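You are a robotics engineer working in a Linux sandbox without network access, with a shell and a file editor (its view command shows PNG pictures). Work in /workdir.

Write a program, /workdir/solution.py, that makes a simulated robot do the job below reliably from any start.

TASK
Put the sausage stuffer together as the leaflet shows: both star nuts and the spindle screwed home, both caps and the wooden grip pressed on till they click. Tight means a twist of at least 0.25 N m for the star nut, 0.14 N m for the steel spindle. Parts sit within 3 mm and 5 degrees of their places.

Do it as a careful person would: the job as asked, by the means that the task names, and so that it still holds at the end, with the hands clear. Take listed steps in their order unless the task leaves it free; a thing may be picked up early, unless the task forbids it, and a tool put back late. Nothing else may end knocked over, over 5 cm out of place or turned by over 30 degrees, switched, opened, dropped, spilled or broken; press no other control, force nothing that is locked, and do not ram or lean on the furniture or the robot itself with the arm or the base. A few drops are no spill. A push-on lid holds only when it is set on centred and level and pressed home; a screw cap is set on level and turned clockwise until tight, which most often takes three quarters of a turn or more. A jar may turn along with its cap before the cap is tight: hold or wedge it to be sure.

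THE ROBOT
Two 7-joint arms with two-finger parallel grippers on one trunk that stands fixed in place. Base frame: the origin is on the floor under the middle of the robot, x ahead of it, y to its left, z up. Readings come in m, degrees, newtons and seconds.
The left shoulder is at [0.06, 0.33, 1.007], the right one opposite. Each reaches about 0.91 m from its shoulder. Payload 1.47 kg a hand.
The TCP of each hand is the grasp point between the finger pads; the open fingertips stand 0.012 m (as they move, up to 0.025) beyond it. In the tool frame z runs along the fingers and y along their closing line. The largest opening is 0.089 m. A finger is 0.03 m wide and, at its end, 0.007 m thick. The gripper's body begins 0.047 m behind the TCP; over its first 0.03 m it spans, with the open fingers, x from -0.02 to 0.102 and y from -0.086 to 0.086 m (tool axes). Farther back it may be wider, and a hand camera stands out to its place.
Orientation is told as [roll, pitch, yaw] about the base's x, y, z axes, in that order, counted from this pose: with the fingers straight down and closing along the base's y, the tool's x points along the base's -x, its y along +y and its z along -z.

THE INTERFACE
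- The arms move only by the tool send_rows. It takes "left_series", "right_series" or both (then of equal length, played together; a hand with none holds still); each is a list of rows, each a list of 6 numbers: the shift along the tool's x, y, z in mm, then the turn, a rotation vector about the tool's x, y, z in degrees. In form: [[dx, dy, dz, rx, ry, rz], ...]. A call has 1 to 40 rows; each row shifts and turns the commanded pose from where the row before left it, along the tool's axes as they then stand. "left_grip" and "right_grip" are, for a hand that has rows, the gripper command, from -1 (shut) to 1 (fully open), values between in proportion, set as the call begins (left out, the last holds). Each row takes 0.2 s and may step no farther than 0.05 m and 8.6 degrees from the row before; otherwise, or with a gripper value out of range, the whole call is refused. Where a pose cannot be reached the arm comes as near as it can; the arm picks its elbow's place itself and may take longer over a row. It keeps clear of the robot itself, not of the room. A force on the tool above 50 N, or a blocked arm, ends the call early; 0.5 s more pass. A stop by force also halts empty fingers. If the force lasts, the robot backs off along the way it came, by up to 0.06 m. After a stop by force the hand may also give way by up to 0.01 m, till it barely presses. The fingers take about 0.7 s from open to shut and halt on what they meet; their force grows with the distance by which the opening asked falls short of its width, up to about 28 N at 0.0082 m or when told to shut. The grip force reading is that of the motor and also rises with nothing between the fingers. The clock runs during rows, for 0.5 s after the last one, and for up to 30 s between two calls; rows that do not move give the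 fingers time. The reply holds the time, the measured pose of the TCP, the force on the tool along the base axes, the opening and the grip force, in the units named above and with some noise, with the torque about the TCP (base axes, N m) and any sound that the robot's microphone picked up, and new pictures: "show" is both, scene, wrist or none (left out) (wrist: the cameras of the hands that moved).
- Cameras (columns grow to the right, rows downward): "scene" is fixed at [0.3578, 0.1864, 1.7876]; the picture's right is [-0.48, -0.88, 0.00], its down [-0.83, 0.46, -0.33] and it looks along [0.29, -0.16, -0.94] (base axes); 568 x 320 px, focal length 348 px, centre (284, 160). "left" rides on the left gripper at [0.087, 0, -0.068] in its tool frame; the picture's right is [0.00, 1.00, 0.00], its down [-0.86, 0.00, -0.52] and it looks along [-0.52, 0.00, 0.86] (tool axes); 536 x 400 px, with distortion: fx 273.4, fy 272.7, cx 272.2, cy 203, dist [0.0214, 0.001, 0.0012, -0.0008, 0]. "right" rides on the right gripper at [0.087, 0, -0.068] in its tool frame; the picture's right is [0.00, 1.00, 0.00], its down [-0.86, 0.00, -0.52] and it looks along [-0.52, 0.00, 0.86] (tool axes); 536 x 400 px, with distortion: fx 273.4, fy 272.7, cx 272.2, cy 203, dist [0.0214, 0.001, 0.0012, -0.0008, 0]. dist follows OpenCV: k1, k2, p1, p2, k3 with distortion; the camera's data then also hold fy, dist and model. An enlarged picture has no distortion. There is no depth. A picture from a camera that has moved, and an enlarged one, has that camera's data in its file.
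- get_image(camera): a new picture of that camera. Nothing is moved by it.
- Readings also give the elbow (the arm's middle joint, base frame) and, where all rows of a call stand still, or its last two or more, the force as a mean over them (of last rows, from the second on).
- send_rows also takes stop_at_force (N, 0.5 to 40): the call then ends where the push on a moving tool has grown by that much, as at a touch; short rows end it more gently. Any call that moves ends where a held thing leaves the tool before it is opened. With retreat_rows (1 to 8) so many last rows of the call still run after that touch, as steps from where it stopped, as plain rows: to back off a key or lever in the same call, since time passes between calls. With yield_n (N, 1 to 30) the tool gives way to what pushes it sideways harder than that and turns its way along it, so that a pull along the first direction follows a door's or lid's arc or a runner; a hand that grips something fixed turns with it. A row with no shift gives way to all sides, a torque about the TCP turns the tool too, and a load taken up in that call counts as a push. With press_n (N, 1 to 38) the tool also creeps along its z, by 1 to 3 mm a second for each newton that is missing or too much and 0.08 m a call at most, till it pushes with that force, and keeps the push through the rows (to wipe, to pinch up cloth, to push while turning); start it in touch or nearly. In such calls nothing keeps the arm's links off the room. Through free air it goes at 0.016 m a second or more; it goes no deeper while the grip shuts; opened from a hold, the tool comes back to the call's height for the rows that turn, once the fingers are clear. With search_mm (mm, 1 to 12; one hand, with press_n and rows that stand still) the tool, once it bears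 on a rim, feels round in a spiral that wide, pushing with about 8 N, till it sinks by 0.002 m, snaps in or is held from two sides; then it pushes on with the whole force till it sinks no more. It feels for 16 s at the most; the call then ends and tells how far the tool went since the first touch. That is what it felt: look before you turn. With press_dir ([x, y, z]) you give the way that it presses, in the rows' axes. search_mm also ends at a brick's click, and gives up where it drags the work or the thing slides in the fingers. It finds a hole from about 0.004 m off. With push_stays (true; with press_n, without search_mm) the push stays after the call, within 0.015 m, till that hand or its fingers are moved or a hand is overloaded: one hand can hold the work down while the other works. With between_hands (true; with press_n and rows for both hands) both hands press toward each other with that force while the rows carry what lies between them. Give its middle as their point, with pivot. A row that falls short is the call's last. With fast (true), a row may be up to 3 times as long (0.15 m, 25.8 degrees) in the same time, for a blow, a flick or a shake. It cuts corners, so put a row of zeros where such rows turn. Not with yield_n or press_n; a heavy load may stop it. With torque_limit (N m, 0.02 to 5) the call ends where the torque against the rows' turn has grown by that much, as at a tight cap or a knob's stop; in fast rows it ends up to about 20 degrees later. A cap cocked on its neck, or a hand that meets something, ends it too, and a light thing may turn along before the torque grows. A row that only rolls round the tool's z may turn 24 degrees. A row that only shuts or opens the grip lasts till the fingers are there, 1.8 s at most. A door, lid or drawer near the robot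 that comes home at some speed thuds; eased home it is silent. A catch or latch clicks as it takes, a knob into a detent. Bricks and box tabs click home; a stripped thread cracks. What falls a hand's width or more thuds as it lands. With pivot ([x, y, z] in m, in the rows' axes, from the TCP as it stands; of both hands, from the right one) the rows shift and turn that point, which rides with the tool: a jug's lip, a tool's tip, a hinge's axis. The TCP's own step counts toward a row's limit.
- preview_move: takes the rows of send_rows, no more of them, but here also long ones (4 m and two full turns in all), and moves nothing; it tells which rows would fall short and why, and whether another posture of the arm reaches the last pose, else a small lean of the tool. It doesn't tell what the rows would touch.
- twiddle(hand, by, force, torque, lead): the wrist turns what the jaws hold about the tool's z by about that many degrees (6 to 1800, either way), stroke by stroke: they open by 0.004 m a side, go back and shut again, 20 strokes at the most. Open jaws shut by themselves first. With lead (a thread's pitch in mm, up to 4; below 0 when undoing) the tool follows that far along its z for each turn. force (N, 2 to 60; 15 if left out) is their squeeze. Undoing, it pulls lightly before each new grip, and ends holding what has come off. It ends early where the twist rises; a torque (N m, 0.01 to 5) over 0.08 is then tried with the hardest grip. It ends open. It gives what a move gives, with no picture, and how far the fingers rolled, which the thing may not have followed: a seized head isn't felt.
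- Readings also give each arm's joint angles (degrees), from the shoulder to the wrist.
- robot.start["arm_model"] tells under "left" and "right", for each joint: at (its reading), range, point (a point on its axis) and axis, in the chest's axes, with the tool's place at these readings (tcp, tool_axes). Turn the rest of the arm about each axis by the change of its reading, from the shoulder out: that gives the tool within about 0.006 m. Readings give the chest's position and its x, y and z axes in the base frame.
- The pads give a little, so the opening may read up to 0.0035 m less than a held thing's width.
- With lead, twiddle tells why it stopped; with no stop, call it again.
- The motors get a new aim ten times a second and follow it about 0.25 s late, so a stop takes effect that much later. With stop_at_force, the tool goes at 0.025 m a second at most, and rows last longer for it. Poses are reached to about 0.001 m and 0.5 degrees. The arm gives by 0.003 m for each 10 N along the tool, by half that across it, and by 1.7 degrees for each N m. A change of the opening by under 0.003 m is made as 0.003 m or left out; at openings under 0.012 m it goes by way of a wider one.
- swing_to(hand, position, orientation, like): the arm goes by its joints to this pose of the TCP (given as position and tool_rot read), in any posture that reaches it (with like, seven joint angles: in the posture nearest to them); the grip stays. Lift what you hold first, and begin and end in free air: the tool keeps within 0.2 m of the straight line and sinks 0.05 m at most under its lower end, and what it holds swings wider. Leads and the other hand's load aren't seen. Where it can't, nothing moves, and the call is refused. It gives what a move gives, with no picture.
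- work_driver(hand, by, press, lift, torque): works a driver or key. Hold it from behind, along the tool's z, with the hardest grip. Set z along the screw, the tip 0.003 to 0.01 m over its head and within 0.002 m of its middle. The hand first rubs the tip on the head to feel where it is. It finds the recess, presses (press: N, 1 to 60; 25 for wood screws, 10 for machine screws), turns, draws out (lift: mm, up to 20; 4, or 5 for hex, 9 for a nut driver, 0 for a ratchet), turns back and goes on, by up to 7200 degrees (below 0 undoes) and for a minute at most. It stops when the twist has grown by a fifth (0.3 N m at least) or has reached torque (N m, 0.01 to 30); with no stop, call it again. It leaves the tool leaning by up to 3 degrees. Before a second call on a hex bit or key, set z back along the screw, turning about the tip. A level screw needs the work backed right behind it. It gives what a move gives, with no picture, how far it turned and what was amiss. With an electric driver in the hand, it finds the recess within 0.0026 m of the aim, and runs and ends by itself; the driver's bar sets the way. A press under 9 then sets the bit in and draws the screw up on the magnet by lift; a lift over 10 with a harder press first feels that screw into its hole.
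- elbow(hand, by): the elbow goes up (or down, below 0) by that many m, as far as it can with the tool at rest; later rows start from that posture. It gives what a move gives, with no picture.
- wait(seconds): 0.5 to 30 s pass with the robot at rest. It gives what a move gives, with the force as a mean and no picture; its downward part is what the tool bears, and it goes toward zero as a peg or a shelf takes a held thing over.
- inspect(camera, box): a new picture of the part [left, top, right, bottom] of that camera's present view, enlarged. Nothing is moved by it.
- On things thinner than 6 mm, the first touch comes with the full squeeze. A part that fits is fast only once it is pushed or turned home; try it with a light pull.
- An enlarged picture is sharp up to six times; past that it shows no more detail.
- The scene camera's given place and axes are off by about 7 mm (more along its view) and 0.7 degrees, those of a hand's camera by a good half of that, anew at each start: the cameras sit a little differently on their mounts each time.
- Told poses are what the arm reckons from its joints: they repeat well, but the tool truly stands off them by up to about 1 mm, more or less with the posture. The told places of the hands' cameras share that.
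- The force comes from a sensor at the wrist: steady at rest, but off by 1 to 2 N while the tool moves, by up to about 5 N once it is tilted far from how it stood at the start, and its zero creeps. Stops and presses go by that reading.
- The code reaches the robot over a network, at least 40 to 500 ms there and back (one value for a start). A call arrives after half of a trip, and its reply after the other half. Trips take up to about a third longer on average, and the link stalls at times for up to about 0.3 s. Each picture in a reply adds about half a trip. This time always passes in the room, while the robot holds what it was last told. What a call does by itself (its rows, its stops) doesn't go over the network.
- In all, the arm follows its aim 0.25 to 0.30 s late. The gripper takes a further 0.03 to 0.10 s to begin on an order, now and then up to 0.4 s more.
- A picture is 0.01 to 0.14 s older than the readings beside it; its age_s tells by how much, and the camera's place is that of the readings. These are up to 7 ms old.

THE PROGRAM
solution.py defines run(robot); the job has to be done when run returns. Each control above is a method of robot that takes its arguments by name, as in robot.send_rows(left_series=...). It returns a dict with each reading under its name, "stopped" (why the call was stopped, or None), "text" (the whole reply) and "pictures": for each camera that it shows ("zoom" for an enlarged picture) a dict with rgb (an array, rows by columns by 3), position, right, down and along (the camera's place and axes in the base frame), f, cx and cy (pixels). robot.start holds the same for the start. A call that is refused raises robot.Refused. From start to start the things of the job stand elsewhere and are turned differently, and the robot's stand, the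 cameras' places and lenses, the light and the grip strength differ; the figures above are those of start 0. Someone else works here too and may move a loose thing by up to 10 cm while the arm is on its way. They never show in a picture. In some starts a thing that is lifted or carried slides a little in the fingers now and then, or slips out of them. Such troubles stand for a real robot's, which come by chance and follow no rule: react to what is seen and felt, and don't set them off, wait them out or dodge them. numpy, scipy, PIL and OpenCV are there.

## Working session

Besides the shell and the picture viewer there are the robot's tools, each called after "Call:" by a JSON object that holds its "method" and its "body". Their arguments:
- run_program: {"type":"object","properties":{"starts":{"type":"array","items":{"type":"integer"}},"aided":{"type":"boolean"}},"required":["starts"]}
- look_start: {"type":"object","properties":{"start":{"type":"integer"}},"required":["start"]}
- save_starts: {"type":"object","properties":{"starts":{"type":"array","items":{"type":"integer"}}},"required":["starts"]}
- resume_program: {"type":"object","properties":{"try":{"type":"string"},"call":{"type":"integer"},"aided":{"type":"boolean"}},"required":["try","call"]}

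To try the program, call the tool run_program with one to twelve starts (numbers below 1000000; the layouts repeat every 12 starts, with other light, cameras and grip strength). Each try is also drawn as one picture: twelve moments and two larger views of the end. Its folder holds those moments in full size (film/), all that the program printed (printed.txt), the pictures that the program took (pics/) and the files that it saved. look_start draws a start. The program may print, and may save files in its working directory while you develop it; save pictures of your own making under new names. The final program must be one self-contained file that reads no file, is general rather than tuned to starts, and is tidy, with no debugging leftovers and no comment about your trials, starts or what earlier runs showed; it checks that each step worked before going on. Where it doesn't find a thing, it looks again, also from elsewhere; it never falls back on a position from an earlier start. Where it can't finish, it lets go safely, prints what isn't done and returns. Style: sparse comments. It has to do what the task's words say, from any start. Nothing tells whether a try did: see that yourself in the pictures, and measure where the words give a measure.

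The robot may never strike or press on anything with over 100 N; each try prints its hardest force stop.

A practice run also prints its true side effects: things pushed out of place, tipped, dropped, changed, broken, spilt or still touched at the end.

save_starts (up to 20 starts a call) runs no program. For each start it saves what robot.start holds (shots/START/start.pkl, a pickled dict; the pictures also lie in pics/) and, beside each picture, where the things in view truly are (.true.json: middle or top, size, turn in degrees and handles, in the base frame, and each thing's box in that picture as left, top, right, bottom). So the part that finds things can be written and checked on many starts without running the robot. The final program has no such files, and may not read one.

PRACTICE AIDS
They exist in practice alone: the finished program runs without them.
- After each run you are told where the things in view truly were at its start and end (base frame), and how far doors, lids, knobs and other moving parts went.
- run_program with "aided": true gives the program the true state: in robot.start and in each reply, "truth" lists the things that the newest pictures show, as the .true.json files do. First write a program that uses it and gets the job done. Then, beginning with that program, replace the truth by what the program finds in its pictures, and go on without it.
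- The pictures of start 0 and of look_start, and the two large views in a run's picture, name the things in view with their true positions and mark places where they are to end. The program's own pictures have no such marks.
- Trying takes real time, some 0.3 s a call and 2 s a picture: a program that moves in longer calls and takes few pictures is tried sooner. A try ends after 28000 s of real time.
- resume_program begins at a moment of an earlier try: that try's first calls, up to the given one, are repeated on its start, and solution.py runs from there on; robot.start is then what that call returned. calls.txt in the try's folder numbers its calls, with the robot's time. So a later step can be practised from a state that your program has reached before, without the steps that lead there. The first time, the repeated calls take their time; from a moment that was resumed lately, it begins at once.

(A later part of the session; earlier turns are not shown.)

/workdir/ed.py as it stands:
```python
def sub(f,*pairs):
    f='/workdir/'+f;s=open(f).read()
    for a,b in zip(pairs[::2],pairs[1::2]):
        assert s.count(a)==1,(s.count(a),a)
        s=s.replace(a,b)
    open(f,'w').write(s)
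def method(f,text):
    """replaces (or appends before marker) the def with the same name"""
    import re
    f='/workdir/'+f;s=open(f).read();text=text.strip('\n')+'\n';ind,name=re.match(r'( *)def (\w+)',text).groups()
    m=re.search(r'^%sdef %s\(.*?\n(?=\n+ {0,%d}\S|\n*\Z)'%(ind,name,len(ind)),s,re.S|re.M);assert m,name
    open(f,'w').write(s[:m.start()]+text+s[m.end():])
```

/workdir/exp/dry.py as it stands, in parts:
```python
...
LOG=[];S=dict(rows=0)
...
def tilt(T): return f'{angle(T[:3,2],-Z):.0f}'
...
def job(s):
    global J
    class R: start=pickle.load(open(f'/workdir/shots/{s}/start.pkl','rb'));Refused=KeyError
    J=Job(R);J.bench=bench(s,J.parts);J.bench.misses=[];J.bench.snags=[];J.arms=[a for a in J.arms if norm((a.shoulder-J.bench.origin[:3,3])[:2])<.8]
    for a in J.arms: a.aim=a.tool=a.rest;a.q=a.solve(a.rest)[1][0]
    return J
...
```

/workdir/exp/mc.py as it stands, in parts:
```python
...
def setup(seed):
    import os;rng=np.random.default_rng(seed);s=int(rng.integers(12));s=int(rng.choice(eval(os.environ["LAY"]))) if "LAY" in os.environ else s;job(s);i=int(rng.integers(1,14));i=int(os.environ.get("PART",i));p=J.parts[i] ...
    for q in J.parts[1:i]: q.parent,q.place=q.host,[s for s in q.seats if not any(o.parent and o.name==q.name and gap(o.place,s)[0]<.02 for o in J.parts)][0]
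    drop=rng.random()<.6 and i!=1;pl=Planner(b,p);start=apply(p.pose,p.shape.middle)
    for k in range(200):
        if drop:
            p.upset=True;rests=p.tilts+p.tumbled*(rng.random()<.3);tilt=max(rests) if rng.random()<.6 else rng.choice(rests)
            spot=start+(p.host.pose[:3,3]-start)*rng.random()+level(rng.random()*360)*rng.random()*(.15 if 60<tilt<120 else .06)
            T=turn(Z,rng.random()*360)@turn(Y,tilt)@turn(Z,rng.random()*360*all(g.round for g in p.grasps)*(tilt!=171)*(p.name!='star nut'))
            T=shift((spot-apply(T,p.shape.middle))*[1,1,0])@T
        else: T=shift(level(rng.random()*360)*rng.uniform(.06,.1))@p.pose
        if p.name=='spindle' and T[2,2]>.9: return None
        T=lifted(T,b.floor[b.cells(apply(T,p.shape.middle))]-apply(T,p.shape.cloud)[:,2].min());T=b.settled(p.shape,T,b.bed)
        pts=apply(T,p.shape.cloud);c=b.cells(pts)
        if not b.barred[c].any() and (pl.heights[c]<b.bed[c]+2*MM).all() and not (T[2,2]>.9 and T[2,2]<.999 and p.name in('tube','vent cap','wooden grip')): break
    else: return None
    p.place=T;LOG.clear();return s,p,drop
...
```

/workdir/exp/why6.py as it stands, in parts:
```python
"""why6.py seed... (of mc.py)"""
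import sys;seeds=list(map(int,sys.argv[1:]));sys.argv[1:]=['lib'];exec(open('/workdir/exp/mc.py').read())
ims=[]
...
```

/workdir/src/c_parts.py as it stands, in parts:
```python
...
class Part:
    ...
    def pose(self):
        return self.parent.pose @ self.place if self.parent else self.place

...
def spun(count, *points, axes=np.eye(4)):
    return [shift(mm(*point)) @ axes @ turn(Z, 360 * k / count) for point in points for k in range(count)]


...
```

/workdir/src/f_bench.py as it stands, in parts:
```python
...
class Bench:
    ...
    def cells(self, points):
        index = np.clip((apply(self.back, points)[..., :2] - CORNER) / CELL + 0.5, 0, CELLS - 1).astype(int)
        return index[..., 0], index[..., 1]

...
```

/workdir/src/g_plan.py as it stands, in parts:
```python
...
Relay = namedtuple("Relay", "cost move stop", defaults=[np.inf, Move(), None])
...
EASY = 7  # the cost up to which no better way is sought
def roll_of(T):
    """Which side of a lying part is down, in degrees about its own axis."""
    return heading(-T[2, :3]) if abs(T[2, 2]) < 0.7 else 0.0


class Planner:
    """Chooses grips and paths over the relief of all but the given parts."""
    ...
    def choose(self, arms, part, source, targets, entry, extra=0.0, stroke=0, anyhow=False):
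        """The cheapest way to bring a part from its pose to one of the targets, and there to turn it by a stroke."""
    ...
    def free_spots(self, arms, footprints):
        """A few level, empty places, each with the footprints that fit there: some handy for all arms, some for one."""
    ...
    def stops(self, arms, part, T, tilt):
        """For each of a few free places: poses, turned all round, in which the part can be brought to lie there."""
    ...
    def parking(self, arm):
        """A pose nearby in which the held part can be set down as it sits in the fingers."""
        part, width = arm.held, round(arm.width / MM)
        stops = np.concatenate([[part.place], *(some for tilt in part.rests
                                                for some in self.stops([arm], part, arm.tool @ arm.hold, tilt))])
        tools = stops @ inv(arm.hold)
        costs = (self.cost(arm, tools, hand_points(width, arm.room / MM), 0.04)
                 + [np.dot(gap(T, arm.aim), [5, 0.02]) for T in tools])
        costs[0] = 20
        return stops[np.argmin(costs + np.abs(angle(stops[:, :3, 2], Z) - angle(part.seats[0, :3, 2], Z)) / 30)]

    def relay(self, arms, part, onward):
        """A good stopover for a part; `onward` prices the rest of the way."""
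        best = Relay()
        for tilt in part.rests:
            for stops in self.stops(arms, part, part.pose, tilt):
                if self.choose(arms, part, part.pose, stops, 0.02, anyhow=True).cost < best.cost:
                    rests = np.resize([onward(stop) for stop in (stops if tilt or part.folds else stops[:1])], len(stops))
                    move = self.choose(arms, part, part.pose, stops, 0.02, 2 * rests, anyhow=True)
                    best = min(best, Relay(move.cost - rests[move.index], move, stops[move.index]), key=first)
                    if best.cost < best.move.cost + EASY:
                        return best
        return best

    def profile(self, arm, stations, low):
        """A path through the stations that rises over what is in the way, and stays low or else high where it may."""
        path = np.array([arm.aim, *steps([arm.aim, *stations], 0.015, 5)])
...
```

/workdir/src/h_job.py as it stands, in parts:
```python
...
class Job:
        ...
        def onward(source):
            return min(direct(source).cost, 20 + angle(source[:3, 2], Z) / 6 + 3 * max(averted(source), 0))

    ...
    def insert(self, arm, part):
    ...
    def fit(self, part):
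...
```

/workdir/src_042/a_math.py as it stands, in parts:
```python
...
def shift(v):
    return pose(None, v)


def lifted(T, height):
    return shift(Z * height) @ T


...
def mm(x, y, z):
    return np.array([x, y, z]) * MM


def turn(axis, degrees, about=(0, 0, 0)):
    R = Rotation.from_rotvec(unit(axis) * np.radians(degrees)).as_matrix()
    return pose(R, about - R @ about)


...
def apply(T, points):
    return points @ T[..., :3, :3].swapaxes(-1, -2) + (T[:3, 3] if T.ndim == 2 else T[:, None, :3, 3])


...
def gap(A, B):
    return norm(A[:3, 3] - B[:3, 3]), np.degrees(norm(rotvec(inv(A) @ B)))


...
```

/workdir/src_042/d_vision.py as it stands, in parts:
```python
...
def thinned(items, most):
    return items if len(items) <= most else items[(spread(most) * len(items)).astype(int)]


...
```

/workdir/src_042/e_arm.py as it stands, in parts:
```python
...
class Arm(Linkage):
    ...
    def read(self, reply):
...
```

```bash
cd /workdir && cat src/f_bench.py; cat exp/dry.py exp/off.py
```

```text
# ---------------------------------------------------------------- the bench

TABLE, BOARD_TOP = 0.720, 0.728
CELL, CORNER, CELLS = 1.5 * MM, np.array([-0.24, -0.66]), np.array([500, 880])
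SEARCH_ORDER = "green", "pink", "white", "black", "red", "yellow", "steel", "wood"
FOUND = 0.13


def disc(radius):
    span = np.arange(-int(radius), int(radius) + 1)
    return (np.hypot(span, span[:, None]) <= radius).astype(np.uint8)


def nearest(views, T, count=4):
    return sorted(views, key=lambda view: norm(view.eye - T[:3, 3]))[:count]


def raised(points, height):
    return np.c_[points[:, :2], np.broadcast_to(height, len(points))]


class Bench:
    """What is known of the table: its boards, the parts on it, and a relief of all their heights."""

    def __init__(self, origin, parts):
        self.origin, self.back, self.parts = origin, inv(origin), parts
        self.boards, self.misses, self.snags = [], [], []
        self.places = apply(origin, raised(CORNER + CELL * lattice(*map(np.arange, CELLS)), 0))
        self.floor = np.full(CELLS, TABLE, np.float32)
        self.fixed, self.bed = self.floor.copy(), self.floor.copy()
        self.barred = np.zeros(CELLS, bool)

    def cells(self, points):
        index = np.clip((apply(self.back, points)[..., :2] - CORNER) / CELL + 0.5, 0, CELLS - 1).astype(int)
        return index[..., 0], index[..., 1]

    def group(self, part, T):
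        """The shapes and poses of a part at this pose and of all that is fitted to it."""
        return [(part.shape, T)] + [pair for p in self.parts if p.parent is part for pair in self.group(p, T @ p.place)]

    def others(self, *parts):
        """The shapes and poses of all but these parts and what is fitted to them."""
        def apart(part):
            return part not in parts and (apart(part.parent) if part.parent else part.place is not None)

        return [(part.shape, part.pose) for part in self.parts if apart(part)]

    def heights(self, things, below):
        heights = below.copy()
        for shape, T in things:
            points = apply(T, shape.dense)
            np.maximum.at(heights, self.cells(points), points[:, 2].astype(np.float32))
        return cv2.morphologyEx(heights, cv2.MORPH_CLOSE, None)

    def ground(self, part, below):
        """The relief that a part can lie on; after an upset that includes the stuffer."""
        base = self.parts[0]
        return self.heights(self.group(base, base.place), below) if part.upset and base.place is not None else below

    def plan_view(self, views, colour, heights, wanted):
        """For each wanted cell of the table: how well the views agree that the colour is there at its height."""
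        plan, overhang = np.zeros(CELLS, np.float32), cv2.dilate(heights, np.ones((15, 15)))
        heights = np.where(overhang - heights < 0.03, overhang, heights).ravel()
        for cells in batches(np.flatnonzero(wanted), 30000):
            points = raised(self.places[cells], heights[cells])
            likes = np.array([view.likeness(colour, points) for view in views])
            likely = likes.max(0) > 0.2
            seen = np.array([view.shows(points[likely]) for view in views])
            plan.flat[cells[likely]] = (likes[:, likely] * seen).sum(0) / np.maximum(seen.sum(0), 1.5)
        return plan

    def guesses(self, part, views, wanted):
        """Poses at which the part's colour patch, seen from above, matches the views."""
        found, floor = [], self.ground(part, self.floor)
        for tilt in part.rests + part.propped:
            rest = turn(Y, tilt)
            rest[2, 3] = -apply(rest, part.shape.cloud)[:, 2].min()
            skin = part.shape.skin[(part.shape.colours == part.colour) & (part.shape.skin[:, 1] @ rest[2, :3] > 0.3)]
            top = apply(rest, skin[~part.shape.hides(skin[:, 0] + MM * skin[:, 1], 10 * rest[2, :3]), 0])
            middle = top.mean(0)
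            plan = self.plan_view(views, part.colour, floor + middle[2], wanted)
            left, near, width, depth = cv2.boundingRect(np.uint8(plan >= min(plan.max(), 0.2)))
            plan = plan[near:near + depth, left:left + width]
            size = int(norm(top - middle).max() / CELL) + 5
            span = 360 if tilt else part.folds and 360 / part.folds
            for yaw in spread(span / np.clip(150 / size, 3, 15)) * span:
                patch = np.zeros((2 * size + 1, 2 * size + 1), np.float32)
                index = (apply(turn(Z, yaw), top - middle)[:, :2] / CELL + size + 0.5).astype(int)
                patch[index[:, 0], index[:, 1]] = 1
                patch = cv2.morphologyEx(patch, cv2.MORPH_CLOSE, disc(2))
                rim = cv2.dilate(patch, disc(4)) - cv2.dilate(patch, disc(1))
                match = np.zeros(CELLS, np.float32)
                match[near:near + depth, left:left + width] = cv2.filter2D(
                    plan, -1, patch / patch.sum() - 0.8 * rim / rim.sum(), borderType=cv2.BORDER_CONSTANT)
                for _ in range(3 if span else 10):
                    i, j = np.unravel_index(match.argmax(), CELLS)
                    spot = raised(self.places[[match.argmax()]], floor[i, j])[0]
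                    found.append((match[i, j],
                                  pose(self.origin[:3, :3], spot) @ turn(Z, yaw) @ shift(-middle * [1, 1, 0]) @ rest))
                    match[max(i - 8, 0):i + 9, max(j - 8, 0):j + 9] = -1
        best = max(score for score, _ in found)
        return [T for score, T in found if score > max(0.1, best * (0.6 if part.colour != "steel" else 0.35))]

    def settled(self, shape, T, bed):
        """The pose, tipped and lowered till it lies on the bed."""
        centre, leans = apply(T, shape.centroid), np.radians(lattice(*[np.arange(-15, 15.1, 0.75)] * 2))
        points = apply(T, shape.dense)
        points = thinned(points[points[:, 2] < points[:, 2].min() + 15 * MM], 1500)
        sunk = bed[self.cells(points)] - points[:, 2]
        sunk[sunk > 15 * MM] = sunk.min()
        lifts = np.concatenate([(sunk - some @ (points - centre)[:, :2].T).max(1) for some in batches(leans, 200)])
        best = np.argmin(lifts + 2 * MM * norm(leans))
        return nudged(T, np.array([0, 0, lifts[best], leans[best, 1], -leans[best, 0], 0]), centre)

    def steady(self, part):
        """Whether a loose part stands on its whole foot."""
        foot = apply(part.pose, part.shape.cloud[part.shape.cloud[:, 2] < 0.5 * MM])
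        return (foot[:, 2] - self.bed[self.cells(foot)]).max() < 3 * MM

    def fitted(self, part, T, views, firmness, screens, **options):
        """Refines a part's pose. What is fitted to it helps with that only while the two are still to be moved as one."""
        group = self.group(part, T)
        own = len(group) if part.host and not part.parent else 1
        return refine(group[:own], views, firmness, screens + group[own:], **options)

    def registered(self, root, views, screens):
        """The support and the level shift with which a part and all that is fitted to it best meet the views."""
        rough = scan(self.group(root, root.place), lattice(range(-6, 7), range(-6, 7), [0]) * MM, views, screens)[1]
        support, T = max((refine(self.group(root, T), views, leeway([3, 3, 0.01], [0.002] * 3), screens)
                          for T in (root.place, rough @ root.place)), key=first)
        return support, T @ inv(root.place)

    def rested(self, part, T, views, screens):
        """Fits a part as it would come to lie, unless a free fit is clearly better. Gives support and pose."""
        free_support, free = self.fitted(part, T, views, leeway([5, 5, 4], [6, 6, 10]), screens)
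        support, T, bed = 0.0, free, self.ground(part, self.bed)
        for _ in range(2):
            excess = min(angle(T[:3, 2], Z) - np.array(part.rests + part.propped), key=abs)
            T = turn(np.cross(T[:3, 2], Z) + 1e-9 * X, excess, apply(T, part.shape.middle)) @ T
            support, T = self.fitted(part, self.settled(part.shape, T, bed), views,
                                     leeway([5, 5, 0.3], [0.05, 0.05, 10]), screens)
        leaning = angle(free[:3, 2], T[:3, 2]) > 2 or gap(free, T)[1] > 5
        return (free_support, free) if part.grasps and free_support > (1.12 if leaning else 1.5) * support else (support, T)

    def seated(self, part, views):
        """Fits a part somewhere on the way into its seat. Gives support and pose."""
        seat, screens = part.host.pose @ part.seat, self.others(part)
        offsets = lattice(range(-4, 5), range(-4, 5), np.arange(-2, min(part.entry / MM + 4, 40))) * MM
        starts = [seat @ turn(Z, yaw) for yaw in (range(0, 360 // part.folds, 10) if part.thread else [0])]
        starts += [scan(self.group(part, T), offsets, views, screens)[1] @ T for T in starts]
        firmness = leeway([0.7, 0.7, 2], [0.05, 0.05, 10])
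        return max((refine(self.group(part, T), views, firmness, screens) for T in starts), key=first)

    def keyed(self, part, T, views, screens):
        """Turns a nearly symmetric part so that its pins lie where the views show them."""
        if not part.key:
            return T
        pins, count = part.key
        turned = [T @ turn(Z, 360 * k / count) for k in range(count)]
        scores = [scan([(pins, P), *self.group(part, P)[1:]], np.zeros((1, 3)), views, [(part.shape, P), *screens])[0]
                  for P in turned]
        return turned[np.argmax(scores)]

    def agreement(self, part, T, views, screens):
        """How far the part's surface shows its colour, and the ground round it that of table, board or base."""
        def share(colours, points, normals, unseen):
            facing = [points[dot(normals, unit(view.eye - points)) > 0.3] for view in views]
            seen = [p[view.shows(p, self.group(part, T) + screens)] for view, p in zip(views, facing)]
            likes = np.concatenate([np.max([view.likeness(c, p) for c in colours], 0) for view, p in zip(views, seen)])
            return (likes.sum() + 10 * unseen) / (len(likes) + 10)

        skin = thinned(part.shape.skin[part.shape.colours == part.colour], 600)
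        points, normals = apply(T, skin[:, 0] + 0.3 * MM * skin[:, 1]), skin[:, 1] @ T[:3, :3].T
        ground = points + 12 * MM * level(137.5 * np.arange(len(points)))
        ground = raised(ground, np.minimum(self.ground(part, self.floor)[self.cells(ground)] + MM, TABLE + 0.024))
        bare = share(("table", "blue", "green"), ground, Z, 0.7) * max(view.frames(ground).mean() for view in views)
        plain = normals[:, 2] > (0.3 if part.colour == "steel" else -0.5)
        return np.sqrt(share([part.colour], points[plain], normals[plain], 0)) * min(bare / 0.7, 1) ** 2

    def rated(self, part, T, views, screens, least=FOUND):
        """Fits a part near a pose. Gives a score, 0 if too poor and lower where a close look missed it, and the pose."""
        support, T = self.rested(part, T, views, screens)
        centre = apply(T, part.shape.centroid)
        possible = (not self.barred[self.cells(centre)]
                    and self.ground(part, self.floor)[self.cells(centre)] < centre[2] + 2 * MM)
        score = support * self.agreement(part, T, views, screens) * possible
        misses = sum(name == part.name and norm(spot - centre) < max(part.shape.radius, 0.02) for name, spot in self.misses)
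        return score * (score > least) * 0.5 ** misses, T

    def seek(self, part, views, least=FOUND):
        """The best score and pose for a part among the cells that nothing known takes up."""
        screens = self.others(part)
        taken = (self.heights(screens, self.fixed) > self.ground(part, self.fixed) + 2 * MM) | self.barred
        offsets = lattice(*[np.linspace(-1, 1, 9) * (3 * MM + part.shape.radius / 12)] * 2, np.arange(-8, 9, 4) * MM)
        trials = [(*scan([(part.shape, T)], offsets, nearest(views, T, 2)), T) for T in self.guesses(part, views, ~taken)]
        trials = [(score, motion @ T) for score, motion, T in sorted(trials, key=lambda trial: -trial[0])]
        tried, results = [], [(0.0, None)]
        for _, T in trials:
            if len(tried) < 6 and not any(alike(T, other, 12, 20) for other in tried):
                tried.append(T)
                results.append(self.rated(part, T, nearest(views, T), screens, least))
        if part.seat is not None and part.host.root.place is not None:
            support, T = self.seated(part, views)
            score = support * self.agreement(part, T, views, screens)
            results.append((score * (score > least), T))
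        score, T = max(results, key=first)
        return (score, self.keyed(part, T, views, screens)) if score else (0.0, None)

    def map_boards(self, views):
        boards = []
        for _ in range(2):
            T = self.seek(Part("board", BOARD, "blue", 2), views)[1]
            if T is None:
                raise Trouble("a board was not found")
            boards.append(T if T[:3, 0] @ self.origin[:3, 1] < 0 else T @ turn(Z, 180))
            on_it = (np.abs(apply(inv(T), raised(self.places, TABLE))[:, :2]) < BOARD.cloud.max(0)[:2]).all(1)
            self.floor.flat[on_it] = self.fixed.flat[on_it] = BOARD_TOP
            self.barred.flat[on_it] = True
        self.boards = sorted(boards, key=lambda T: T[:3, 3] @ self.origin[:3, 1])
        self.bed = self.heights([(CRADLE, self.boards[1])], self.floor)
        self.fixed = self.heights([(PEGS, self.boards[0])], self.bed)

    def map_table(self, views):
        wood = np.uint8(self.plan_view(views, "table", self.floor, np.ones(CELLS)) > 0.4)
        hull = cv2.convexHull(cv2.findNonZero(cv2.morphologyEx(wood, cv2.MORPH_OPEN, disc(4)) | (self.floor > TABLE + MM)))
        self.barred |= cv2.fillConvexPoly(np.zeros(CELLS, np.uint8), hull, 1) == 0

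    def map_leaflet(self, views):
        """Enters the standing leaflet as a ramp that rises behind the near edge of its white face."""
        flat = apply(self.back, self.places)[:, :2]
        behind = ((flat[:, 0] > 0.12) & (np.abs(flat[:, 1]) < 0.45)).reshape(CELLS)
        white = cv2.morphologyEx(np.uint8(self.plan_view(views, "white", self.floor, behind) > 0.25),
                                 cv2.MORPH_CLOSE, disc(5))
        for contour in cv2.findContours(white, cv2.RETR_EXTERNAL, cv2.CHAIN_APPROX_SIMPLE)[0]:
            hull = CORNER + CELL * cv2.approxPolyDP(cv2.convexHull(contour), 3, True)[:, 0, ::-1]
            a, b = max(zip(hull, np.roll(hull, -1, 0)), key=lambda side: side[1][1] - side[0][1])
            if norm(b - a) > 0.11:
                along = unit(b - a)
                depth = (flat - a) @ [along[1], -along[0]] + 5 * MM
                under = (depth > 0) & (np.abs((flat - (a + b) / 2) @ along) < max(0.43 - norm(b - a) / 2, 0.22))
                self.fixed.flat[under] = TABLE + np.minimum(0.02 + 1.4 * depth[under], 0.27)
        self.fixed.flat[(flat[:, 0] < -0.15) & (flat[:, 1] > 0.5)] = TABLE + 0.3
        self.barred = cv2.dilate(np.uint8((self.fixed > BOARD_TOP + MM) & (self.floor < BOARD_TOP - MM)), disc(8)) > 0

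    def update(self, views):
        """Seeks all loose parts; a known one keeps its pose unless the views speak clearly against it."""
        if not self.boards:
            self.map_boards(views)
        self.map_leaflet(views)
        self.map_table(views)
        loose = sorted((part for part in self.parts if not part.parent),
                       key=lambda part: (SEARCH_ORDER.index(part.colour), -len(part.shape.cloud)))
        known = {part: self.rated(part, part.place, nearest(views, part.place), self.others(part))[0]
                 for part in loose if part.place is not None}
        for part, score in known.items():
            part.place = part.place if score else None
        for part in loose:
            if known.get(part, 0) < 0.35:
                score, T = self.seek(part, views)
                part.place = T if score > 1.3 * known.get(part, 0) else part.place

    def doubt(self, part):
        if part and not part.parent and part.place is not None:
            self.misses.append((part.name, apply(part.pose, part.shape.centroid)))

"""kinematic dry run: dry.py layout[:seed] ...   (seed: one loose thing is moved by up to 10 cm)"""
exec(open('/workdir/exp/off.py').read())
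import traceback
cv2.setNumThreads(1)
LOG=[];S=dict(rows=0)
def note(t):
    if t not in LOG[-2:]: LOG.append(t)
def run_(a,path,opening=None,**o):
    if opening is not None: a.width=opening if opening else (S['w']*MM if a.room else 0)
    if not len(path): return None
    ps=np.array([a.aim,*path]);k=3 if o.get('fast') else 1
    assert all(gap(A,B)[0]<=.05*k and gap(A,B)[1]<=8.6*k for A,B in zip(ps,ps[1:])),'row too long'
    S['rows']+=len(path)+3.5
    if opening is None and S.get('strokes',0)<6:
        q=a.follow(a.q,path);fn=[f.name for f in traceback.extract_stack() if f.filename.endswith('h_job.py')][-1]
        if not q:
            c,q,_=a.solve(np.array(path));note(f'!SHORT({fn}{"" if np.isfinite(c).all() else " far"})');q=q[np.isfinite(c)]
        if len(q): a.q=q[-1]
        if J.bench.boards:
            pl=Planner(J.bench,a.held,S.get('part') if a.room or fn in('straddle','rise','push_home') else None);d=pl.sunk(pl.heights,apply(np.array(path),hand_points(*[round(a.width/MM)]*2))).max()
            if d>0: note(f'!HIT({fn} {d*1e3:.0f})')
            if len(q):
                fa=np.concatenate([f[0]+(f[-1]-f[0])*np.linspace(-.1,1,12)[:,None] for f in map(a.forearm,q)]);c=np.concatenate([apply(T,s.cloud[::5]) for s,T in J.bench.others(a.held)]);c=c[c[:,2]>.8]
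                from scipy.spatial import cKDTree
                d=cKDTree(c).query(fa)[0].min()
                if d<.1: note(f'!ARM({fn} {d*1e3:.0f})')
    a.aim=a.tool=path[-1]
    if o.get('torque_limit') and not a.held:
        S['strokes']=S.get('strokes',0)+1
        if S['part'].place[2,3]-S['part'].seats[0][2,3]<1e-5: note(f"x{S.pop('strokes')}");return 'torque'
def call_(a,c,position,orientation,like):
    a.aim=a.tool=pose(Rotation.from_euler('xyz',orientation,degrees=True).as_matrix()@DOWN,position);a.q=np.radians(like)*a.signs;note('swing');return dict(stopped=None)
Arm.run,Arm.call,Arm.settle=run_,call_,lambda a:None
Arm.look=lambda *a:0;Job.measure=Job.measure_hold=Job.check=lambda *a:None
Job.holds_fast=Job.tighten=lambda *a:True
Job.press=lambda j,a,t:(setattr(a,"clicked",True),30)[1]
Job.lower=lambda j,a,T,short:a.move(lifted(T,short-2.5*MM)@inv(a.hold))
Job.survey=lambda j:setattr(j,'surveys',1)
def wrap(cls,name,f):
    old=getattr(cls,name);setattr(cls,name,lambda *a,**k:f(old,*a,**k))
def tilt(T): return f'{angle(T[:3,2],-Z):.0f}'
def _h(old,j,p,m):
    if m.arm: S['w']=m.grasps.width;S['part']=p;note(f'{m.arm.side[0]}{m.cost:.1f} t{tilt(p.pose@m.grasp)}'+(f' w{m.grasps.width:.0f}s{gap(m.grasp,m.hold)[1]:.0f}' if m.grasps.costs.min()>5 else ''))
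    return old(j,p,m)
def _f(old,j,p):
    t=time.time();LOG.append('|'+p.name[:4])
    try: old(j,p)
    except Trouble as e:
        note(f'!!{e}');a=j.active
        if not p.parent: p.parent,p.place=p.host,[s for s in p.seats if not any(o.parent and o.name==p.name and gap(o.place,s)[0]<.02 for o in j.parts)][0]
        if a: a.take(None);a.room=None
    if time.time()-t>25: note(f'({time.time()-t:.0f}s)')
def _s(old,j,a,T):
    note('set'+tilt(T@inv(a.hold)));j.travel(a,lifted(T,.015)@inv(a.hold));a.move(T@inv(a.hold));a.held.place=T;j.release(a)
wrap(Job,'hover',_h);wrap(Job,'fit',_f);wrap(Job,'insert',lambda old,j,a,*x:(note('in'+tilt(a.aim)),old(j,a,*x)));wrap(Job,'set_down',_s)
def job(s):
    global J
    class R: start=pickle.load(open(f'/workdir/shots/{s}/start.pkl','rb'));Refused=KeyError
    J=Job(R);J.bench=bench(s,J.parts);J.bench.misses=[];J.bench.snags=[];J.arms=[a for a in J.arms if norm((a.shoulder-J.bench.origin[:3,3])[:2])<.8]
    for a in J.arms: a.aim=a.tool=a.rest;a.q=a.solve(a.rest)[1][0]
    return J
if __name__=='__main__':
  for arg in sys.argv[1:]:
    s=int(arg.split(':')[0]);job(s);LOG.clear();S['rows']=0;t=time.time()
    J.assemble();print(arg,*LOG,f"|| sim {S['rows']*.2:.0f}s cpu {time.time()-t:.0f}s",flush=True)
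import pickle,json,glob,sys,time,os
for f in sorted(glob.glob('/workdir/src/*.py')): exec(compile(open(f).read(),f,'exec'))
sys.path.insert(0,'/workdir')
from mont import mont
np.set_printoptions(precision=2,suppress=True,linewidth=200)
def truth(s):
    out={}
    for f in sorted(glob.glob(f'/workdir/shots/{s%12}/pics/*.true.json')):
        for t in json.load(open(f))['things']:
            l=out.setdefault(t['name'],[])
            if all(t['centre']!=u['centre'] for u in l): l.append(t)
    return out
def mkview(e,mount): return View(e['pic'],e['T']@mount,[(finger_shape(round(e['w']/MM/.4)*.4),e['T'])])
def calib(es):
    vs=[View(e['pic'],MOUNT) for e in es]
    g=lattice(np.arange(-15,15.1,1.5),np.arange(-15,15.1,1.5),np.arange(-28,28.1,2))@MOUNT[:3,:3].T*MM
    sc,T1=scan([(FINGER_EDGES,np.eye(4))],g,vs)
    sup,m=refine([(FINGER_EDGES,T1)],vs,leeway([10]*3,[1]*3),reaches=(1.5,1.5,1,1,.6,.6,.4,.4),sway=1e-5)
    return inv(m)@MOUNT,sc,sup
NAMES=dict(base='stuffer base',canister='filled canister',piston='white piston',crossbar='green crossbar',handwheel='black handwheel',nozzle='white nozzle',nut='star nut',tube='spacer tube',spindle='steel spindle',red='red wheel cap',vent='yellow vent cap',grip='wooden grip')
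def tname(p): return next(v for k,v in NAMES.items() if k in p.name)
def origin(s): return turn(Z,{3:45,11:45,5:-45}.get(s%12,0))+np.pad(np.array({3:[.4595,.4735],11:[.4595,.4735],5:[.5795,-.3535],0:[.66,.06]}.get(s%12,[.66,.11]))[:,None],((0,2),(3,0)))
def load(s):
    log=pickle.load(open(f'/workdir/data/s{s}.pkl','rb'));f=f'/workdir/data/m{s}.pkl'
    if not os.path.exists(f):
        pickle.dump({a:calib([e for e in log if e['tag']=='pan' and e['arm']==a])[0] for a in {e['arm'] for e in log if 'arm' in e}},open(f,'wb'))
    m=pickle.load(open(f,'rb'))
    return [mkview(e,m[e['arm']]) for e in log if e['tag']=='pan'],log
def draw(v,group,im=None,col=(0,255,0),screens=()):
    if im is None: im=v.rgb[:,:,::-1].copy()
    for x,y in v.pixels(v.edges(group,screens)[0]): cv2.circle(im,(int(x*8),int(y*8)),5,col,-1,cv2.LINE_AA,3)
    return im
def bench(s,parts=None):
    d=pickle.load(open(f'/workdir/data/b{s}.pkl','rb'));b=Bench(d['bench']['origin'],parts or make_parts());vars(b).update(d['bench'])
    for p,p.place in zip(b.parts,d['places']): pass
    return b
def crop(v,group,r=70,k=3,screens=()):
    c=v.pixels(apply(group[0][1],group[0][0].middle));M=np.c_[k*np.eye(2),k*(r-c)];im=cv2.warpAffine(v.rgb[:,:,::-1],M,(2*r*k,2*r*k),flags=cv2.INTER_CUBIC)
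    for x,y in (v.pixels(v.edges(group,screens,200)[0])-c+r)*k: cv2.circle(im,(int(x*8),int(y*8)),5,(0,255,0),-1,cv2.LINE_AA,3)
    return im

def fake_arms(s):
    class R: start=pickle.load(open(f'/workdir/shots/{s}/start.pkl','rb'))
    return [Arm(R,'left'),Arm(R,'right')]
def rec(run,n):
    """recorded measurement: bench (state before), part, views, record"""
    f=glob.glob(f'/workdir/runs/{run}*/r{n:03d}_*.pkl')[0] if isinstance(n,int) else n
    d=pickle.load(open(f,'rb'));cks=glob.glob(os.path.dirname(f)+'/ck*.pkl');s=int(os.path.dirname(f).split('start')[1])
    parts=PARTS;ck=pickle.load(open(cks[0],'rb'))['bench'] if cks else dict(origin=origin(s))
    b=Bench(ck['origin'],parts);vars(b).update(ck)
    for p,(fitted,T) in zip(parts,d['before']['places']): p.parent,p.place=p.host if fitted else None,T
    for p,p.seat in zip(parts,d['before'].get('seat',[None]*20)): pass
    a=[x for x in d['before']['arms'] if x[0]==d['before']['active']][0];d['held']=a[5] and parts[a[5]];d['hold']=a[6]
    vs=[View(pic,cam,[(finger_shape(round(w/MM/.4)*.4),T)]+(b.group(d['held'],T@a[6]) if a[5] and 'hold' not in f else [])) for pic,cam,T,w in d['views']]
    if 'survey' not in f:
        key=os.path.dirname(f)
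        if 'gains' in d['before']: GAINS[key]=d['before']['gains']
        if key not in GAINS:
            sv=sorted(glob.glob(key+'/r*_survey.pkl')) or sorted(glob.glob(f'/workdir/runs/*_start{s}/r*_survey.pkl'))
            GAINS[key]=[np.median(g,0) for g in np.array_split([balance(v[0]['rgb']) for v in pickle.load(open(sv[0],'rb'))['views']],len(d['before']['arms']))]
        for v in vs: v.gains=GAINS[key][[x[0] for x in d['before']['arms']].index(a[0])]
    return b,parts[d['part']],vs,d
GAINS={}
PARTS=make_parts()
def sheet(ims,cols=3,f='/workdir/v/a.png',size=(536,400)):
    ims=[cv2.resize(i,size,interpolation=cv2.INTER_AREA) for i in ims];ims+=[ims[0]*0]*(-len(ims)%cols)
    cv2.imwrite(f,np.vstack([np.hstack(ims[i:i+cols]) for i in range(0,len(ims),cols)]))
```

```bash
cd /workdir && export OMP_NUM_THREADS=1 OPENBLAS_NUM_THREADS=1 && cat > exp/flip.py <<'EOF'
"""flip.py layout partindex tilt x y"""
import sys;A=sys.argv[1:];sys.argv=['x','lib'];exec(open('/workdir/exp/mc.py').read())
def put(s,i,tl,x,y,yaw=0):
    job(s);p=J.parts[i];b=J.bench
    for q in J.parts[1:i]: q.parent,q.place=q.host,[s for s in q.seats if not any(o.parent and o.name==q.name and gap(o.place,s)[0]<.02 for o in J.parts)][0]
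    p.upset=True;T=turn(Z,yaw)@turn(Y,tl);T=shift(([x,y,0]-apply(T,p.shape.middle))*[1,1,0])@T
    p.place=lifted(T,b.floor[b.cells(apply(T,p.shape.middle))]-apply(T,p.shape.cloud)[:,2].min());LOG.clear();return p
if A:
    p=put(int(A[0]),int(A[1]),*map(float,A[2:]));pl=Planner(J.bench,p)
    for tl in p.rests:
        for st in pl.stops(J.arms,p,p.pose,tl):
            m=pl.choose(J.arms,p,p.pose,st,.02,anyhow=True);print(tl,st[0,:3,3].round(3),len(st),f'{m.cost:.1f}',m.arm and (m.arm.side,tilt(p.pose@m.grasp),tilt(st[m.index]@m.hold),m.grasps.width))
    J.fit(p);print(*LOG)
EOF
python3 exp/flip.py 7 12 180 0.555 0.0
```

```text
0 [0.56 0.01 0.72] 12 inf None
0 [ 0.59 -0.16  0.73] 12 inf None
0 [0.58 0.53 0.73] 12 inf None
0 [ 0.58 -0.06  0.73] 12 inf None
0 [ 0.62 -0.1   0.73] 12 inf None
0 [0.61 0.41 0.73] 12 inf None
86 [0.55 0.01 0.73] 12 inf None
86 [ 0.58 -0.16  0.74] 12 inf None
86 [0.57 0.53 0.74] 12 inf None
86 [ 0.57 -0.06  0.74] 12 inf None
86 [ 0.61 -0.1   0.74] 12 inf None
86 [0.61 0.41 0.74] 12 inf None
180 [0.56 0.01 0.74] 12 2.4 ('right', '0', '0', 22)
180 [ 0.59 -0.16  0.75] 12 2.4 ('right', '0', '0', 22)
180 [0.58 0.53 0.75] 12 2.4 ('left', '0', '0', 22)
180 [ 0.58 -0.06  0.75] 12 2.4 ('left', '0', '0', 22)
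180 [ 0.62 -0.1   0.75] 12 2.4 ('right', '0', '0', 22)
180 [0.61 0.41 0.75] 12 2.4 ('left', '0', '0', 22)
|red  r102.4 t0 set0 !!no hand reaches the red cap (73s)
```

```bash
cd /workdir && export OMP_NUM_THREADS=1 OPENBLAS_NUM_THREADS=1 && cat > /tmp/e.py <<'EOF'
import sys; sys.path.insert(0,'/workdir')
from ed import *
method('src/g_plan.py','''
    def stops(self, arms, part, T, tilt):
        """For each of a few free places: poses, turned all round, in which the part can be brought to lie there."""
        facet, lying = 1 if all(grasps.round for grasps in part.grasps) else 360 / part.folds, 45 < tilt < 135
        rest = turn(Y, tilt) @ turn(Z, -facet * round(roll_of(T) / facet))
        sides = np.array(spun((part.folds or 6) if lying and abs(T[2, 2]) > 0.7 else 1, (0, 0, 0)))
        points = apply(rest, part.shape.cloud)
        foot = (points.min(0) + points.max(0) * [1, 1, 0]) / [2, 2, 1]
        poses = np.array([turn(Z, yaw) @ shift(-foot) @ rest for yaw in range(0, 360, 30)])
        for spot, fitting in self.free_spots(arms, apply(poses, thinned(part.shape.cloud, 120))):
            place = shift(spot + mm(0, 0, 3) * (lying or part.shape.radius < 0.025))
            yield np.concatenate(place @ poses[fitting] @ sides[:, None])
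''')
EOF
python3 /tmp/e.py; (time python3 exp/flip.py 7 12 180 0.555 0.0) & (time python3 exp/flip.py 7 8 180 0.555 0.0 > /tmp/o2.txt); wait; cat /tmp/o2.txt
```

```text
0 [0.56 0.01 0.72] 12 inf None
0 [ 0.59 -0.16  0.73] 12 inf None
0 [0.58 0.53 0.73] 12 inf None
0 [ 0.58 -0.06  0.73] 12 inf None
0 [ 0.62 -0.1   0.73] 12 inf None
0 [0.61 0.41 0.73] 12 inf None
86 [0.55 0.01 0.73] 72 inf None
86 [ 0.58 -0.16  0.74] 72 inf None
86 [0.57 0.53 0.74] 72 inf None
86 [ 0.57 -0.06  0.74] 72 inf None
86 [ 0.61 -0.1   0.74] 72 inf None
86 [0.61 0.41 0.74] 72 inf None
180 [0.56 0.01 0.74] 12 2.4 ('right', '0', '0', 22)
180 [ 0.59 -0.16  0.75] 12 2.4 ('right', '0', '0', 22)
180 [0.58 0.53 0.75] 12 2.4 ('left', '0', '0', 22)
180 [ 0.58 -0.06  0.75] 12 2.4 ('left', '0', '0', 22)
180 [ 0.62 -0.1   0.75] 12 2.4 ('right', '0', '0', 22)
180 [0.61 0.41 0.75] 12 2.4 ('left', '0', '0', 22)
|red  r102.4 t0 set0 r19.0 t60 w22s0 swing set34 l4.6 t6 in80 (58s)
0 [0.56 0.05 0.72] 12 inf None
0 [ 0.59 -0.16  0.73] 12 inf None
0 [0.62 0.29 0.73] 12 inf None
0 [ 0.62 -0.07  0.73] 12 inf None
0 [ 0.65 -0.2   0.73] 12 inf None
0 [0.61 0.37 0.73] 12 inf None
90 [0.55 0.05 0.74] 72 7.3 ('left', '60', '30', 40)
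90 [ 0.58 -0.16  0.75] 72 7.3 ('right', '60', '30', 40)
90 [0.61 0.29 0.75] 72 7.4 ('left', '60', '30', 40)
90 [ 0.61 -0.07  0.75] 72 7.4 ('right', '60', '30', 40)
90 [ 0.63 -0.2   0.75] 72 7.3 ('right', '60', '30', 40)
90 [0.6  0.37 0.75] 72 7.3 ('left', '60', '30', 40)
180 [0.56 0.05 0.74] 12 2.3 ('left', '0', '0', 40)
180 [ 0.59 -0.16  0.75] 12 2.3 ('right', '0', '0', 40)
180 [0.62 0.29 0.75] 12 2.3 ('left', '0', '0', 40)
180 [ 0.62 -0.07  0.75] 12 2.3 ('right', '0', '0', 40)
180 [ 0.65 -0.2   0.75] 12 2.3 ('right', '0', '0', 40)
180 [0.61 0.37 0.75] 12 2.3 ('left', '0', '0', 40)
|star l19.6 t60 swing set30 l6.1 t30 in60 (87s)
real	1m14.047s
user	1m13.157s
sys	0m0.292s

real	1m34.709s
user	1m33.820s
sys	0m0.220s
```

```bash
cd /workdir && export OMP_NUM_THREADS=1 OPENBLAS_NUM_THREADS=1 && cat > /tmp/e.py <<'EOF'
import sys; sys.path.insert(0,'/workdir')
from ed import *
method('src/g_plan.py','''
    def stops(self, arms, part, T, tilt):
        """For each of a few free places: poses, by side down and by heading, in which the part can be brought to lie."""
        facet, lying = 1 if all(grasps.round for grasps in part.grasps) else 360 / part.folds, 45 < tilt < 135
        rest, tipped = turn(Y, tilt) @ turn(Z, -facet * round(roll_of(T) / facet)), lying and T[2, 2] < -0.7
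        sides = np.array(spun((part.folds or 6) if tipped else 1, (0, 0, 0)))
        drop = 6 if tipped else 3 * (lying or part.shape.radius < 0.025)
        points = apply(rest, part.shape.cloud)
        foot = (points.min(0) + points.max(0) * [1, 1, 0]) / [2, 2, 1]
        poses = np.array([turn(Z, yaw) @ shift(-foot) @ rest for yaw in range(0, 360, 30)])
        for spot, fitting in self.free_spots(arms, apply(poses, thinned(part.shape.cloud, 120))):
            yield shift(spot + mm(0, 0, drop)) @ poses[fitting] @ sides[:, None]
''')
method('src/g_plan.py','''
    def relay(self, arms, part, onward):
        """A good stopover for a part; `onward` prices the rest of the way."""
        best = Relay()
        for tilt in part.rests:
            for sides in self.stops(arms, part, part.pose, tilt):
                stops = np.concatenate(sides)
                if self.choose(arms, part, part.pose, stops, 0.02, anyhow=True).cost < best.cost:
                    rests = np.resize([onward(T) for T in (sides[0] if tilt or part.folds else stops[:1])], len(stops))
                    move = self.choose(arms, part, part.pose, stops, 0.02, 2 * rests, anyhow=True)
                    best = min(best, Relay(move.cost - rests[move.index], move, stops[move.index]), key=first)
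                    if best.cost < best.move.cost + EASY:
                        return best
        return best
''')
sub('src/g_plan.py','*(some for tilt in part.rests\n','*(some[0] for tilt in part.rests\n')
sub('exp/flip.py',"            m=pl.choose","            st=np.concatenate(st);m=pl.choose")
sub('exp/mc.py',"else rng.choice(rests)\n","else rng.choice(rests);tilt=float(os.environ.get('TILT',tilt))\n","drop=rng.random()<.6 and i!=1;","drop=rng.random()<.6 and i!=1 or 'TILT' in os.environ;")
EOF
python3 /tmp/e.py; (time python3 exp/flip.py 7 12 180 0.555 0.0; PART=12 TILT=180 timeout 400 python3 exp/mc.py 0 10) & (PART=12 TILT=180 timeout 450 python3 exp/mc.py 10 22 > /tmp/o2.txt); wait; cat /tmp/o2.txt
```

```text
0 [0.56 0.01 0.72] 12 inf None
0 [ 0.59 -0.16  0.73] 12 inf None
0 [0.58 0.53 0.73] 12 inf None
0 [ 0.58 -0.06  0.73] 12 inf None
0 [ 0.62 -0.1   0.73] 12 inf None
0 [0.61 0.41 0.73] 12 inf None
86 [0.55 0.01 0.74] 72 10.1 ('right', '60', '34', 22)
86 [ 0.58 -0.16  0.74] 72 10.0 ('right', '60', '34', 22)
86 [0.57 0.53 0.74] 72 10.1 ('left', '60', '34', 22)
86 [ 0.57 -0.06  0.74] 72 10.0 ('right', '60', '34', 22)
86 [ 0.61 -0.1   0.74] 72 10.0 ('right', '60', '34', 22)
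86 [0.61 0.41 0.74] 72 10.0 ('left', '60', '34', 22)
180 [0.56 0.01 0.74] 12 2.4 ('right', '0', '0', 22)
180 [ 0.59 -0.16  0.75] 12 2.4 ('right', '0', '0', 22)
180 [0.58 0.53 0.75] 12 2.4 ('left', '0', '0', 22)
180 [ 0.58 -0.06  0.75] 12 2.4 ('left', '0', '0', 22)
180 [ 0.62 -0.1   0.75] 12 2.4 ('right', '0', '0', 22)
180 [0.61 0.41 0.75] 12 2.4 ('left', '0', '0', 22)
|red  r19.1 t60 w22s0 swing set34 l4.5 t16 in70
0 L10 drop [ -41. -102.  729.] tilt 180 to 107 |red  r20.9 t60 w22s0 set34 l4.9 t6 in80 14s
1 L5 drop [  54. -116.  729.] tilt 180 to -152 |red  r118.3 t60 w22s0 swing !!the right arm found no way 6s
2 L10 drop [-114. -111.  729.] tilt 180 to 152 |red  swing r20.0 t60 w22s0 set34 l4.9 t6 in80 16s
3 L9 drop [  -4. -226.  737.] tilt 180 to 56 |red  l19.5 t60 w22s0 set34 l4.6 t6 in80 21s
4 L8 drop [-59. -87. 729.] tilt 180 to 63 |red  l19.3 t60 w22s0 set34 l4.3 t6 in80 17s
5 L8 drop [-120. -299.  734.] tilt 165 to 3 |red  r18.5 t38 w22s0 set49 swing l4.3 t6 in80 (26s) 26s
6 L5 drop [  44. -143.  737.] tilt 180 to -157 |red  r19.0 t60 w22s0 set34 swing r4.3 t6 in80 16s
7 L11 drop [ -22. -165.  737.] tilt 180 to -109 |red  l19.6 t60 w22s0 swing set34 l4.6 t6 in80 15s
8 L8 drop [ -75. -188.  737.] tilt 180 to 39 |red  l18.9 t60 w22s0 swing set34 l4.3 t6 in80 23s
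9 L5 drop [  90. -175.  737.] tilt 180 to -33 |red  r102.4 t0 set0 r16.1 t60 set34 r4.3 t6 in80 (28s) 28s
10 L9 drop [  45. -165.  737.] tilt 180 to -25 |red  l19.7 t60 w22s0 set34 l4.6 t6 in80 15s
11 L1 drop [ -67. -262.  737.] tilt 180 to 46 |red  r19.3 t60 w22s0 set34 l4.6 t16 in70 24s
12 L7 drop [-57. -59. 729.] tilt 180 to 41 |red  r19.5 t60 w22s0 swing set34 l4.5 t16 swing in70 19s
13 L10 drop [ -53. -152.  737.] tilt 180 to 0 |red  r19.9 t60 w22s0 swing set34 l4.9 t6 in80 16s
14 L1 drop [  -8. -176.  737.] tilt 180 to 168 |red  r19.3 t60 w22s0 set34 l4.6 t16 in70 20s
15 L11 drop [ 43. -87. 729.] tilt 180 to 80 |red  !!no hand reaches the red cap 4s
16 L6 drop [  57. -105.  729.] tilt 180 to -54 |red  !!no hand reaches the red cap 6s
17 L8 drop [ -99. -242.  737.] tilt 180 to -140 |red  l18.9 t60 w22s0 set34 swing l4.3 t6 in80 (27s) 27s
18 L10 drop [ -81. -105.  729.] tilt 180 to -163 |red  r19.8 t60 w22s0 swing set34 l4.9 t6 in80 20s
19 L7 drop [ -81. -151.  737.] tilt 180 to -167 |red  l19.2 t60 w22s0 set34 swing l4.5 t6 in80 24s
20 L10 drop [-36. -87. 729.] tilt 180 to -5 |red  r104.1 t0 set0 r15.7 t60 set34 r4.5 t16 in70 (39s) 39s
21 L3 drop [  -2. -135.  737.] tilt 180 to -5 |red  l19.3 t60 w22s0 swing set34 l4.5 t6 in80 13s
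real	0m42.076s
user	0m41.153s
sys	0m0.314s
```

```bash
cd /workdir && export OMP_NUM_THREADS=1 OPENBLAS_NUM_THREADS=1 && cat exp/why6.py; PART=12 TILT=180 python3 exp/why6.py 1 15 16
```

```text
"""why6.py seed... (of mc.py)"""
import sys;seeds=list(map(int,sys.argv[1:]));sys.argv[1:]=['lib'];exec(open('/workdir/exp/mc.py').read())
ims=[]
for seed in seeds:
  s,p,drop=setup(seed)
  if p.name=='vent cap': J.make_steady(p.host)
  pl=Planner(J.bench,p);print('##',seed,p.name,(p.pose[:3,3]*1e3).round(),p.pose[:3,2])
  cloud=apply(p.pose,p.shape.cloud)
  for a in J.arms:
    for g in makeshifts(*p.stations):
      tools=p.pose@turn(Z,roll_of(p.pose)*g.round)@g.poses;tools=tools[(np.abs(tools[:,2,1])<.72)&(tools[:,2,2]<.1)]
      hand=hand_points(g.width,g.opening);pk=pl.cost(a,tools,hand,.04);u=np.flatnonzero(np.isfinite(pk))
      st=np.concatenate([a.solve(t)[0] for t in batches(tools,200)]);r=np.isfinite(st)
      ok=[k for k in u if pl.fits(cloud,g,tools[k])]
      if r.any():
        su=pl.sunk(pl.layers[0],apply(tools[r],hand));k=su.argmin();pts=apply(tools[r][k],hand);w=(pl.layers[0][J.bench.cells(pts)]-pts[:,2]).argmax()
        print(a.side,f'w{g.width:.1f} span{g.span:.0f} reach',r.sum(),'least tilt',angle(tools[r][:,:3,2],-Z).min().round(),'pick',len(u),'fits',len(ok),'least sunk',np.sort(su)[:3]*1e3,'at',(hand[w]*1e3).round())
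  im=cv2.cvtColor(np.uint8(np.clip(np.sqrt(np.maximum(pl.heights-TABLE,0))*450+40,0,255)),cv2.COLOR_GRAY2BGR);im[J.bench.barred,0]=120;im[J.bench.cells(apply(p.pose,p.shape.dense))]=(0,0,255);im=im[::-1,::-1].copy();cv2.putText(im,str(seed),(10,40),0,1.2,(0,255,0),2);ims.append(im)
sheet(ims,2,size=(792,450))
## 1 red cap [ 534. -482.  738.] [-0.  0. -1.]
right w22.0 span22 reach 2969 least tilt 45.0 pick 1 fits 1 least sunk [-1.23  1.37  1.37] at [-17.  18.  23.]
right w22.0 span22 reach 2969 least tilt 45.0 pick 0 fits 0 least sunk [3.77 6.37 6.37] at [-17.  18.  23.]
right w22.0 span29 reach 5884 least tilt 46.0 pick 0 fits 0 least sunk [0.62 3.18 3.76] at [-17.  18.  23.]
## 15 red cap [558. 427. 738.] [-0.  0. -1.]
left w22.0 span22 reach 2924 least tilt 45.0 pick 0 fits 0 least sunk [1.16 2.11 2.46] at [-17.  21.  23.]
left w22.0 span22 reach 2914 least tilt 45.0 pick 0 fits 0 least sunk [6.16 7.11 7.46] at [-17.  21.  23.]
left w22.0 span29 reach 5795 least tilt 46.0 pick 0 fits 0 least sunk [10.15 10.15 10.15] at [-17. -24.  23.]
## 16 red cap [726.   8. 738.] [ 0. -0. -1.]
right w22.0 span22 reach 1512 least tilt 45.0 pick 0 fits 0 least sunk [17.47 19.25 19.59] at [-21. -37. -13.]
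right w22.0 span22 reach 1512 least tilt 45.0 pick 0 fits 0 least sunk [22.47 24.25 24.59] at [-21. -37. -13.]
right w22.0 span29 reach 2966 least tilt 46.0 pick 0 fits 0 least sunk [15.07 15.08 17.37] at [-21. -40. -18.]
left w22.0 span22 reach 1568 least tilt 45.0 pick 0 fits 0 least sunk [21.45 21.45 22.81] at [-21. -37. -13.]
left w22.0 span22 reach 1556 least tilt 45.0 pick 0 fits 0 least sunk [26.45 26.45 27.81] at [-21. -37. -13.]
left w22.0 span29 reach 3102 least tilt 46.0 pick 0 fits 0 least sunk [15.07 15.08 17.37] at [-21. -40. -18.]
```

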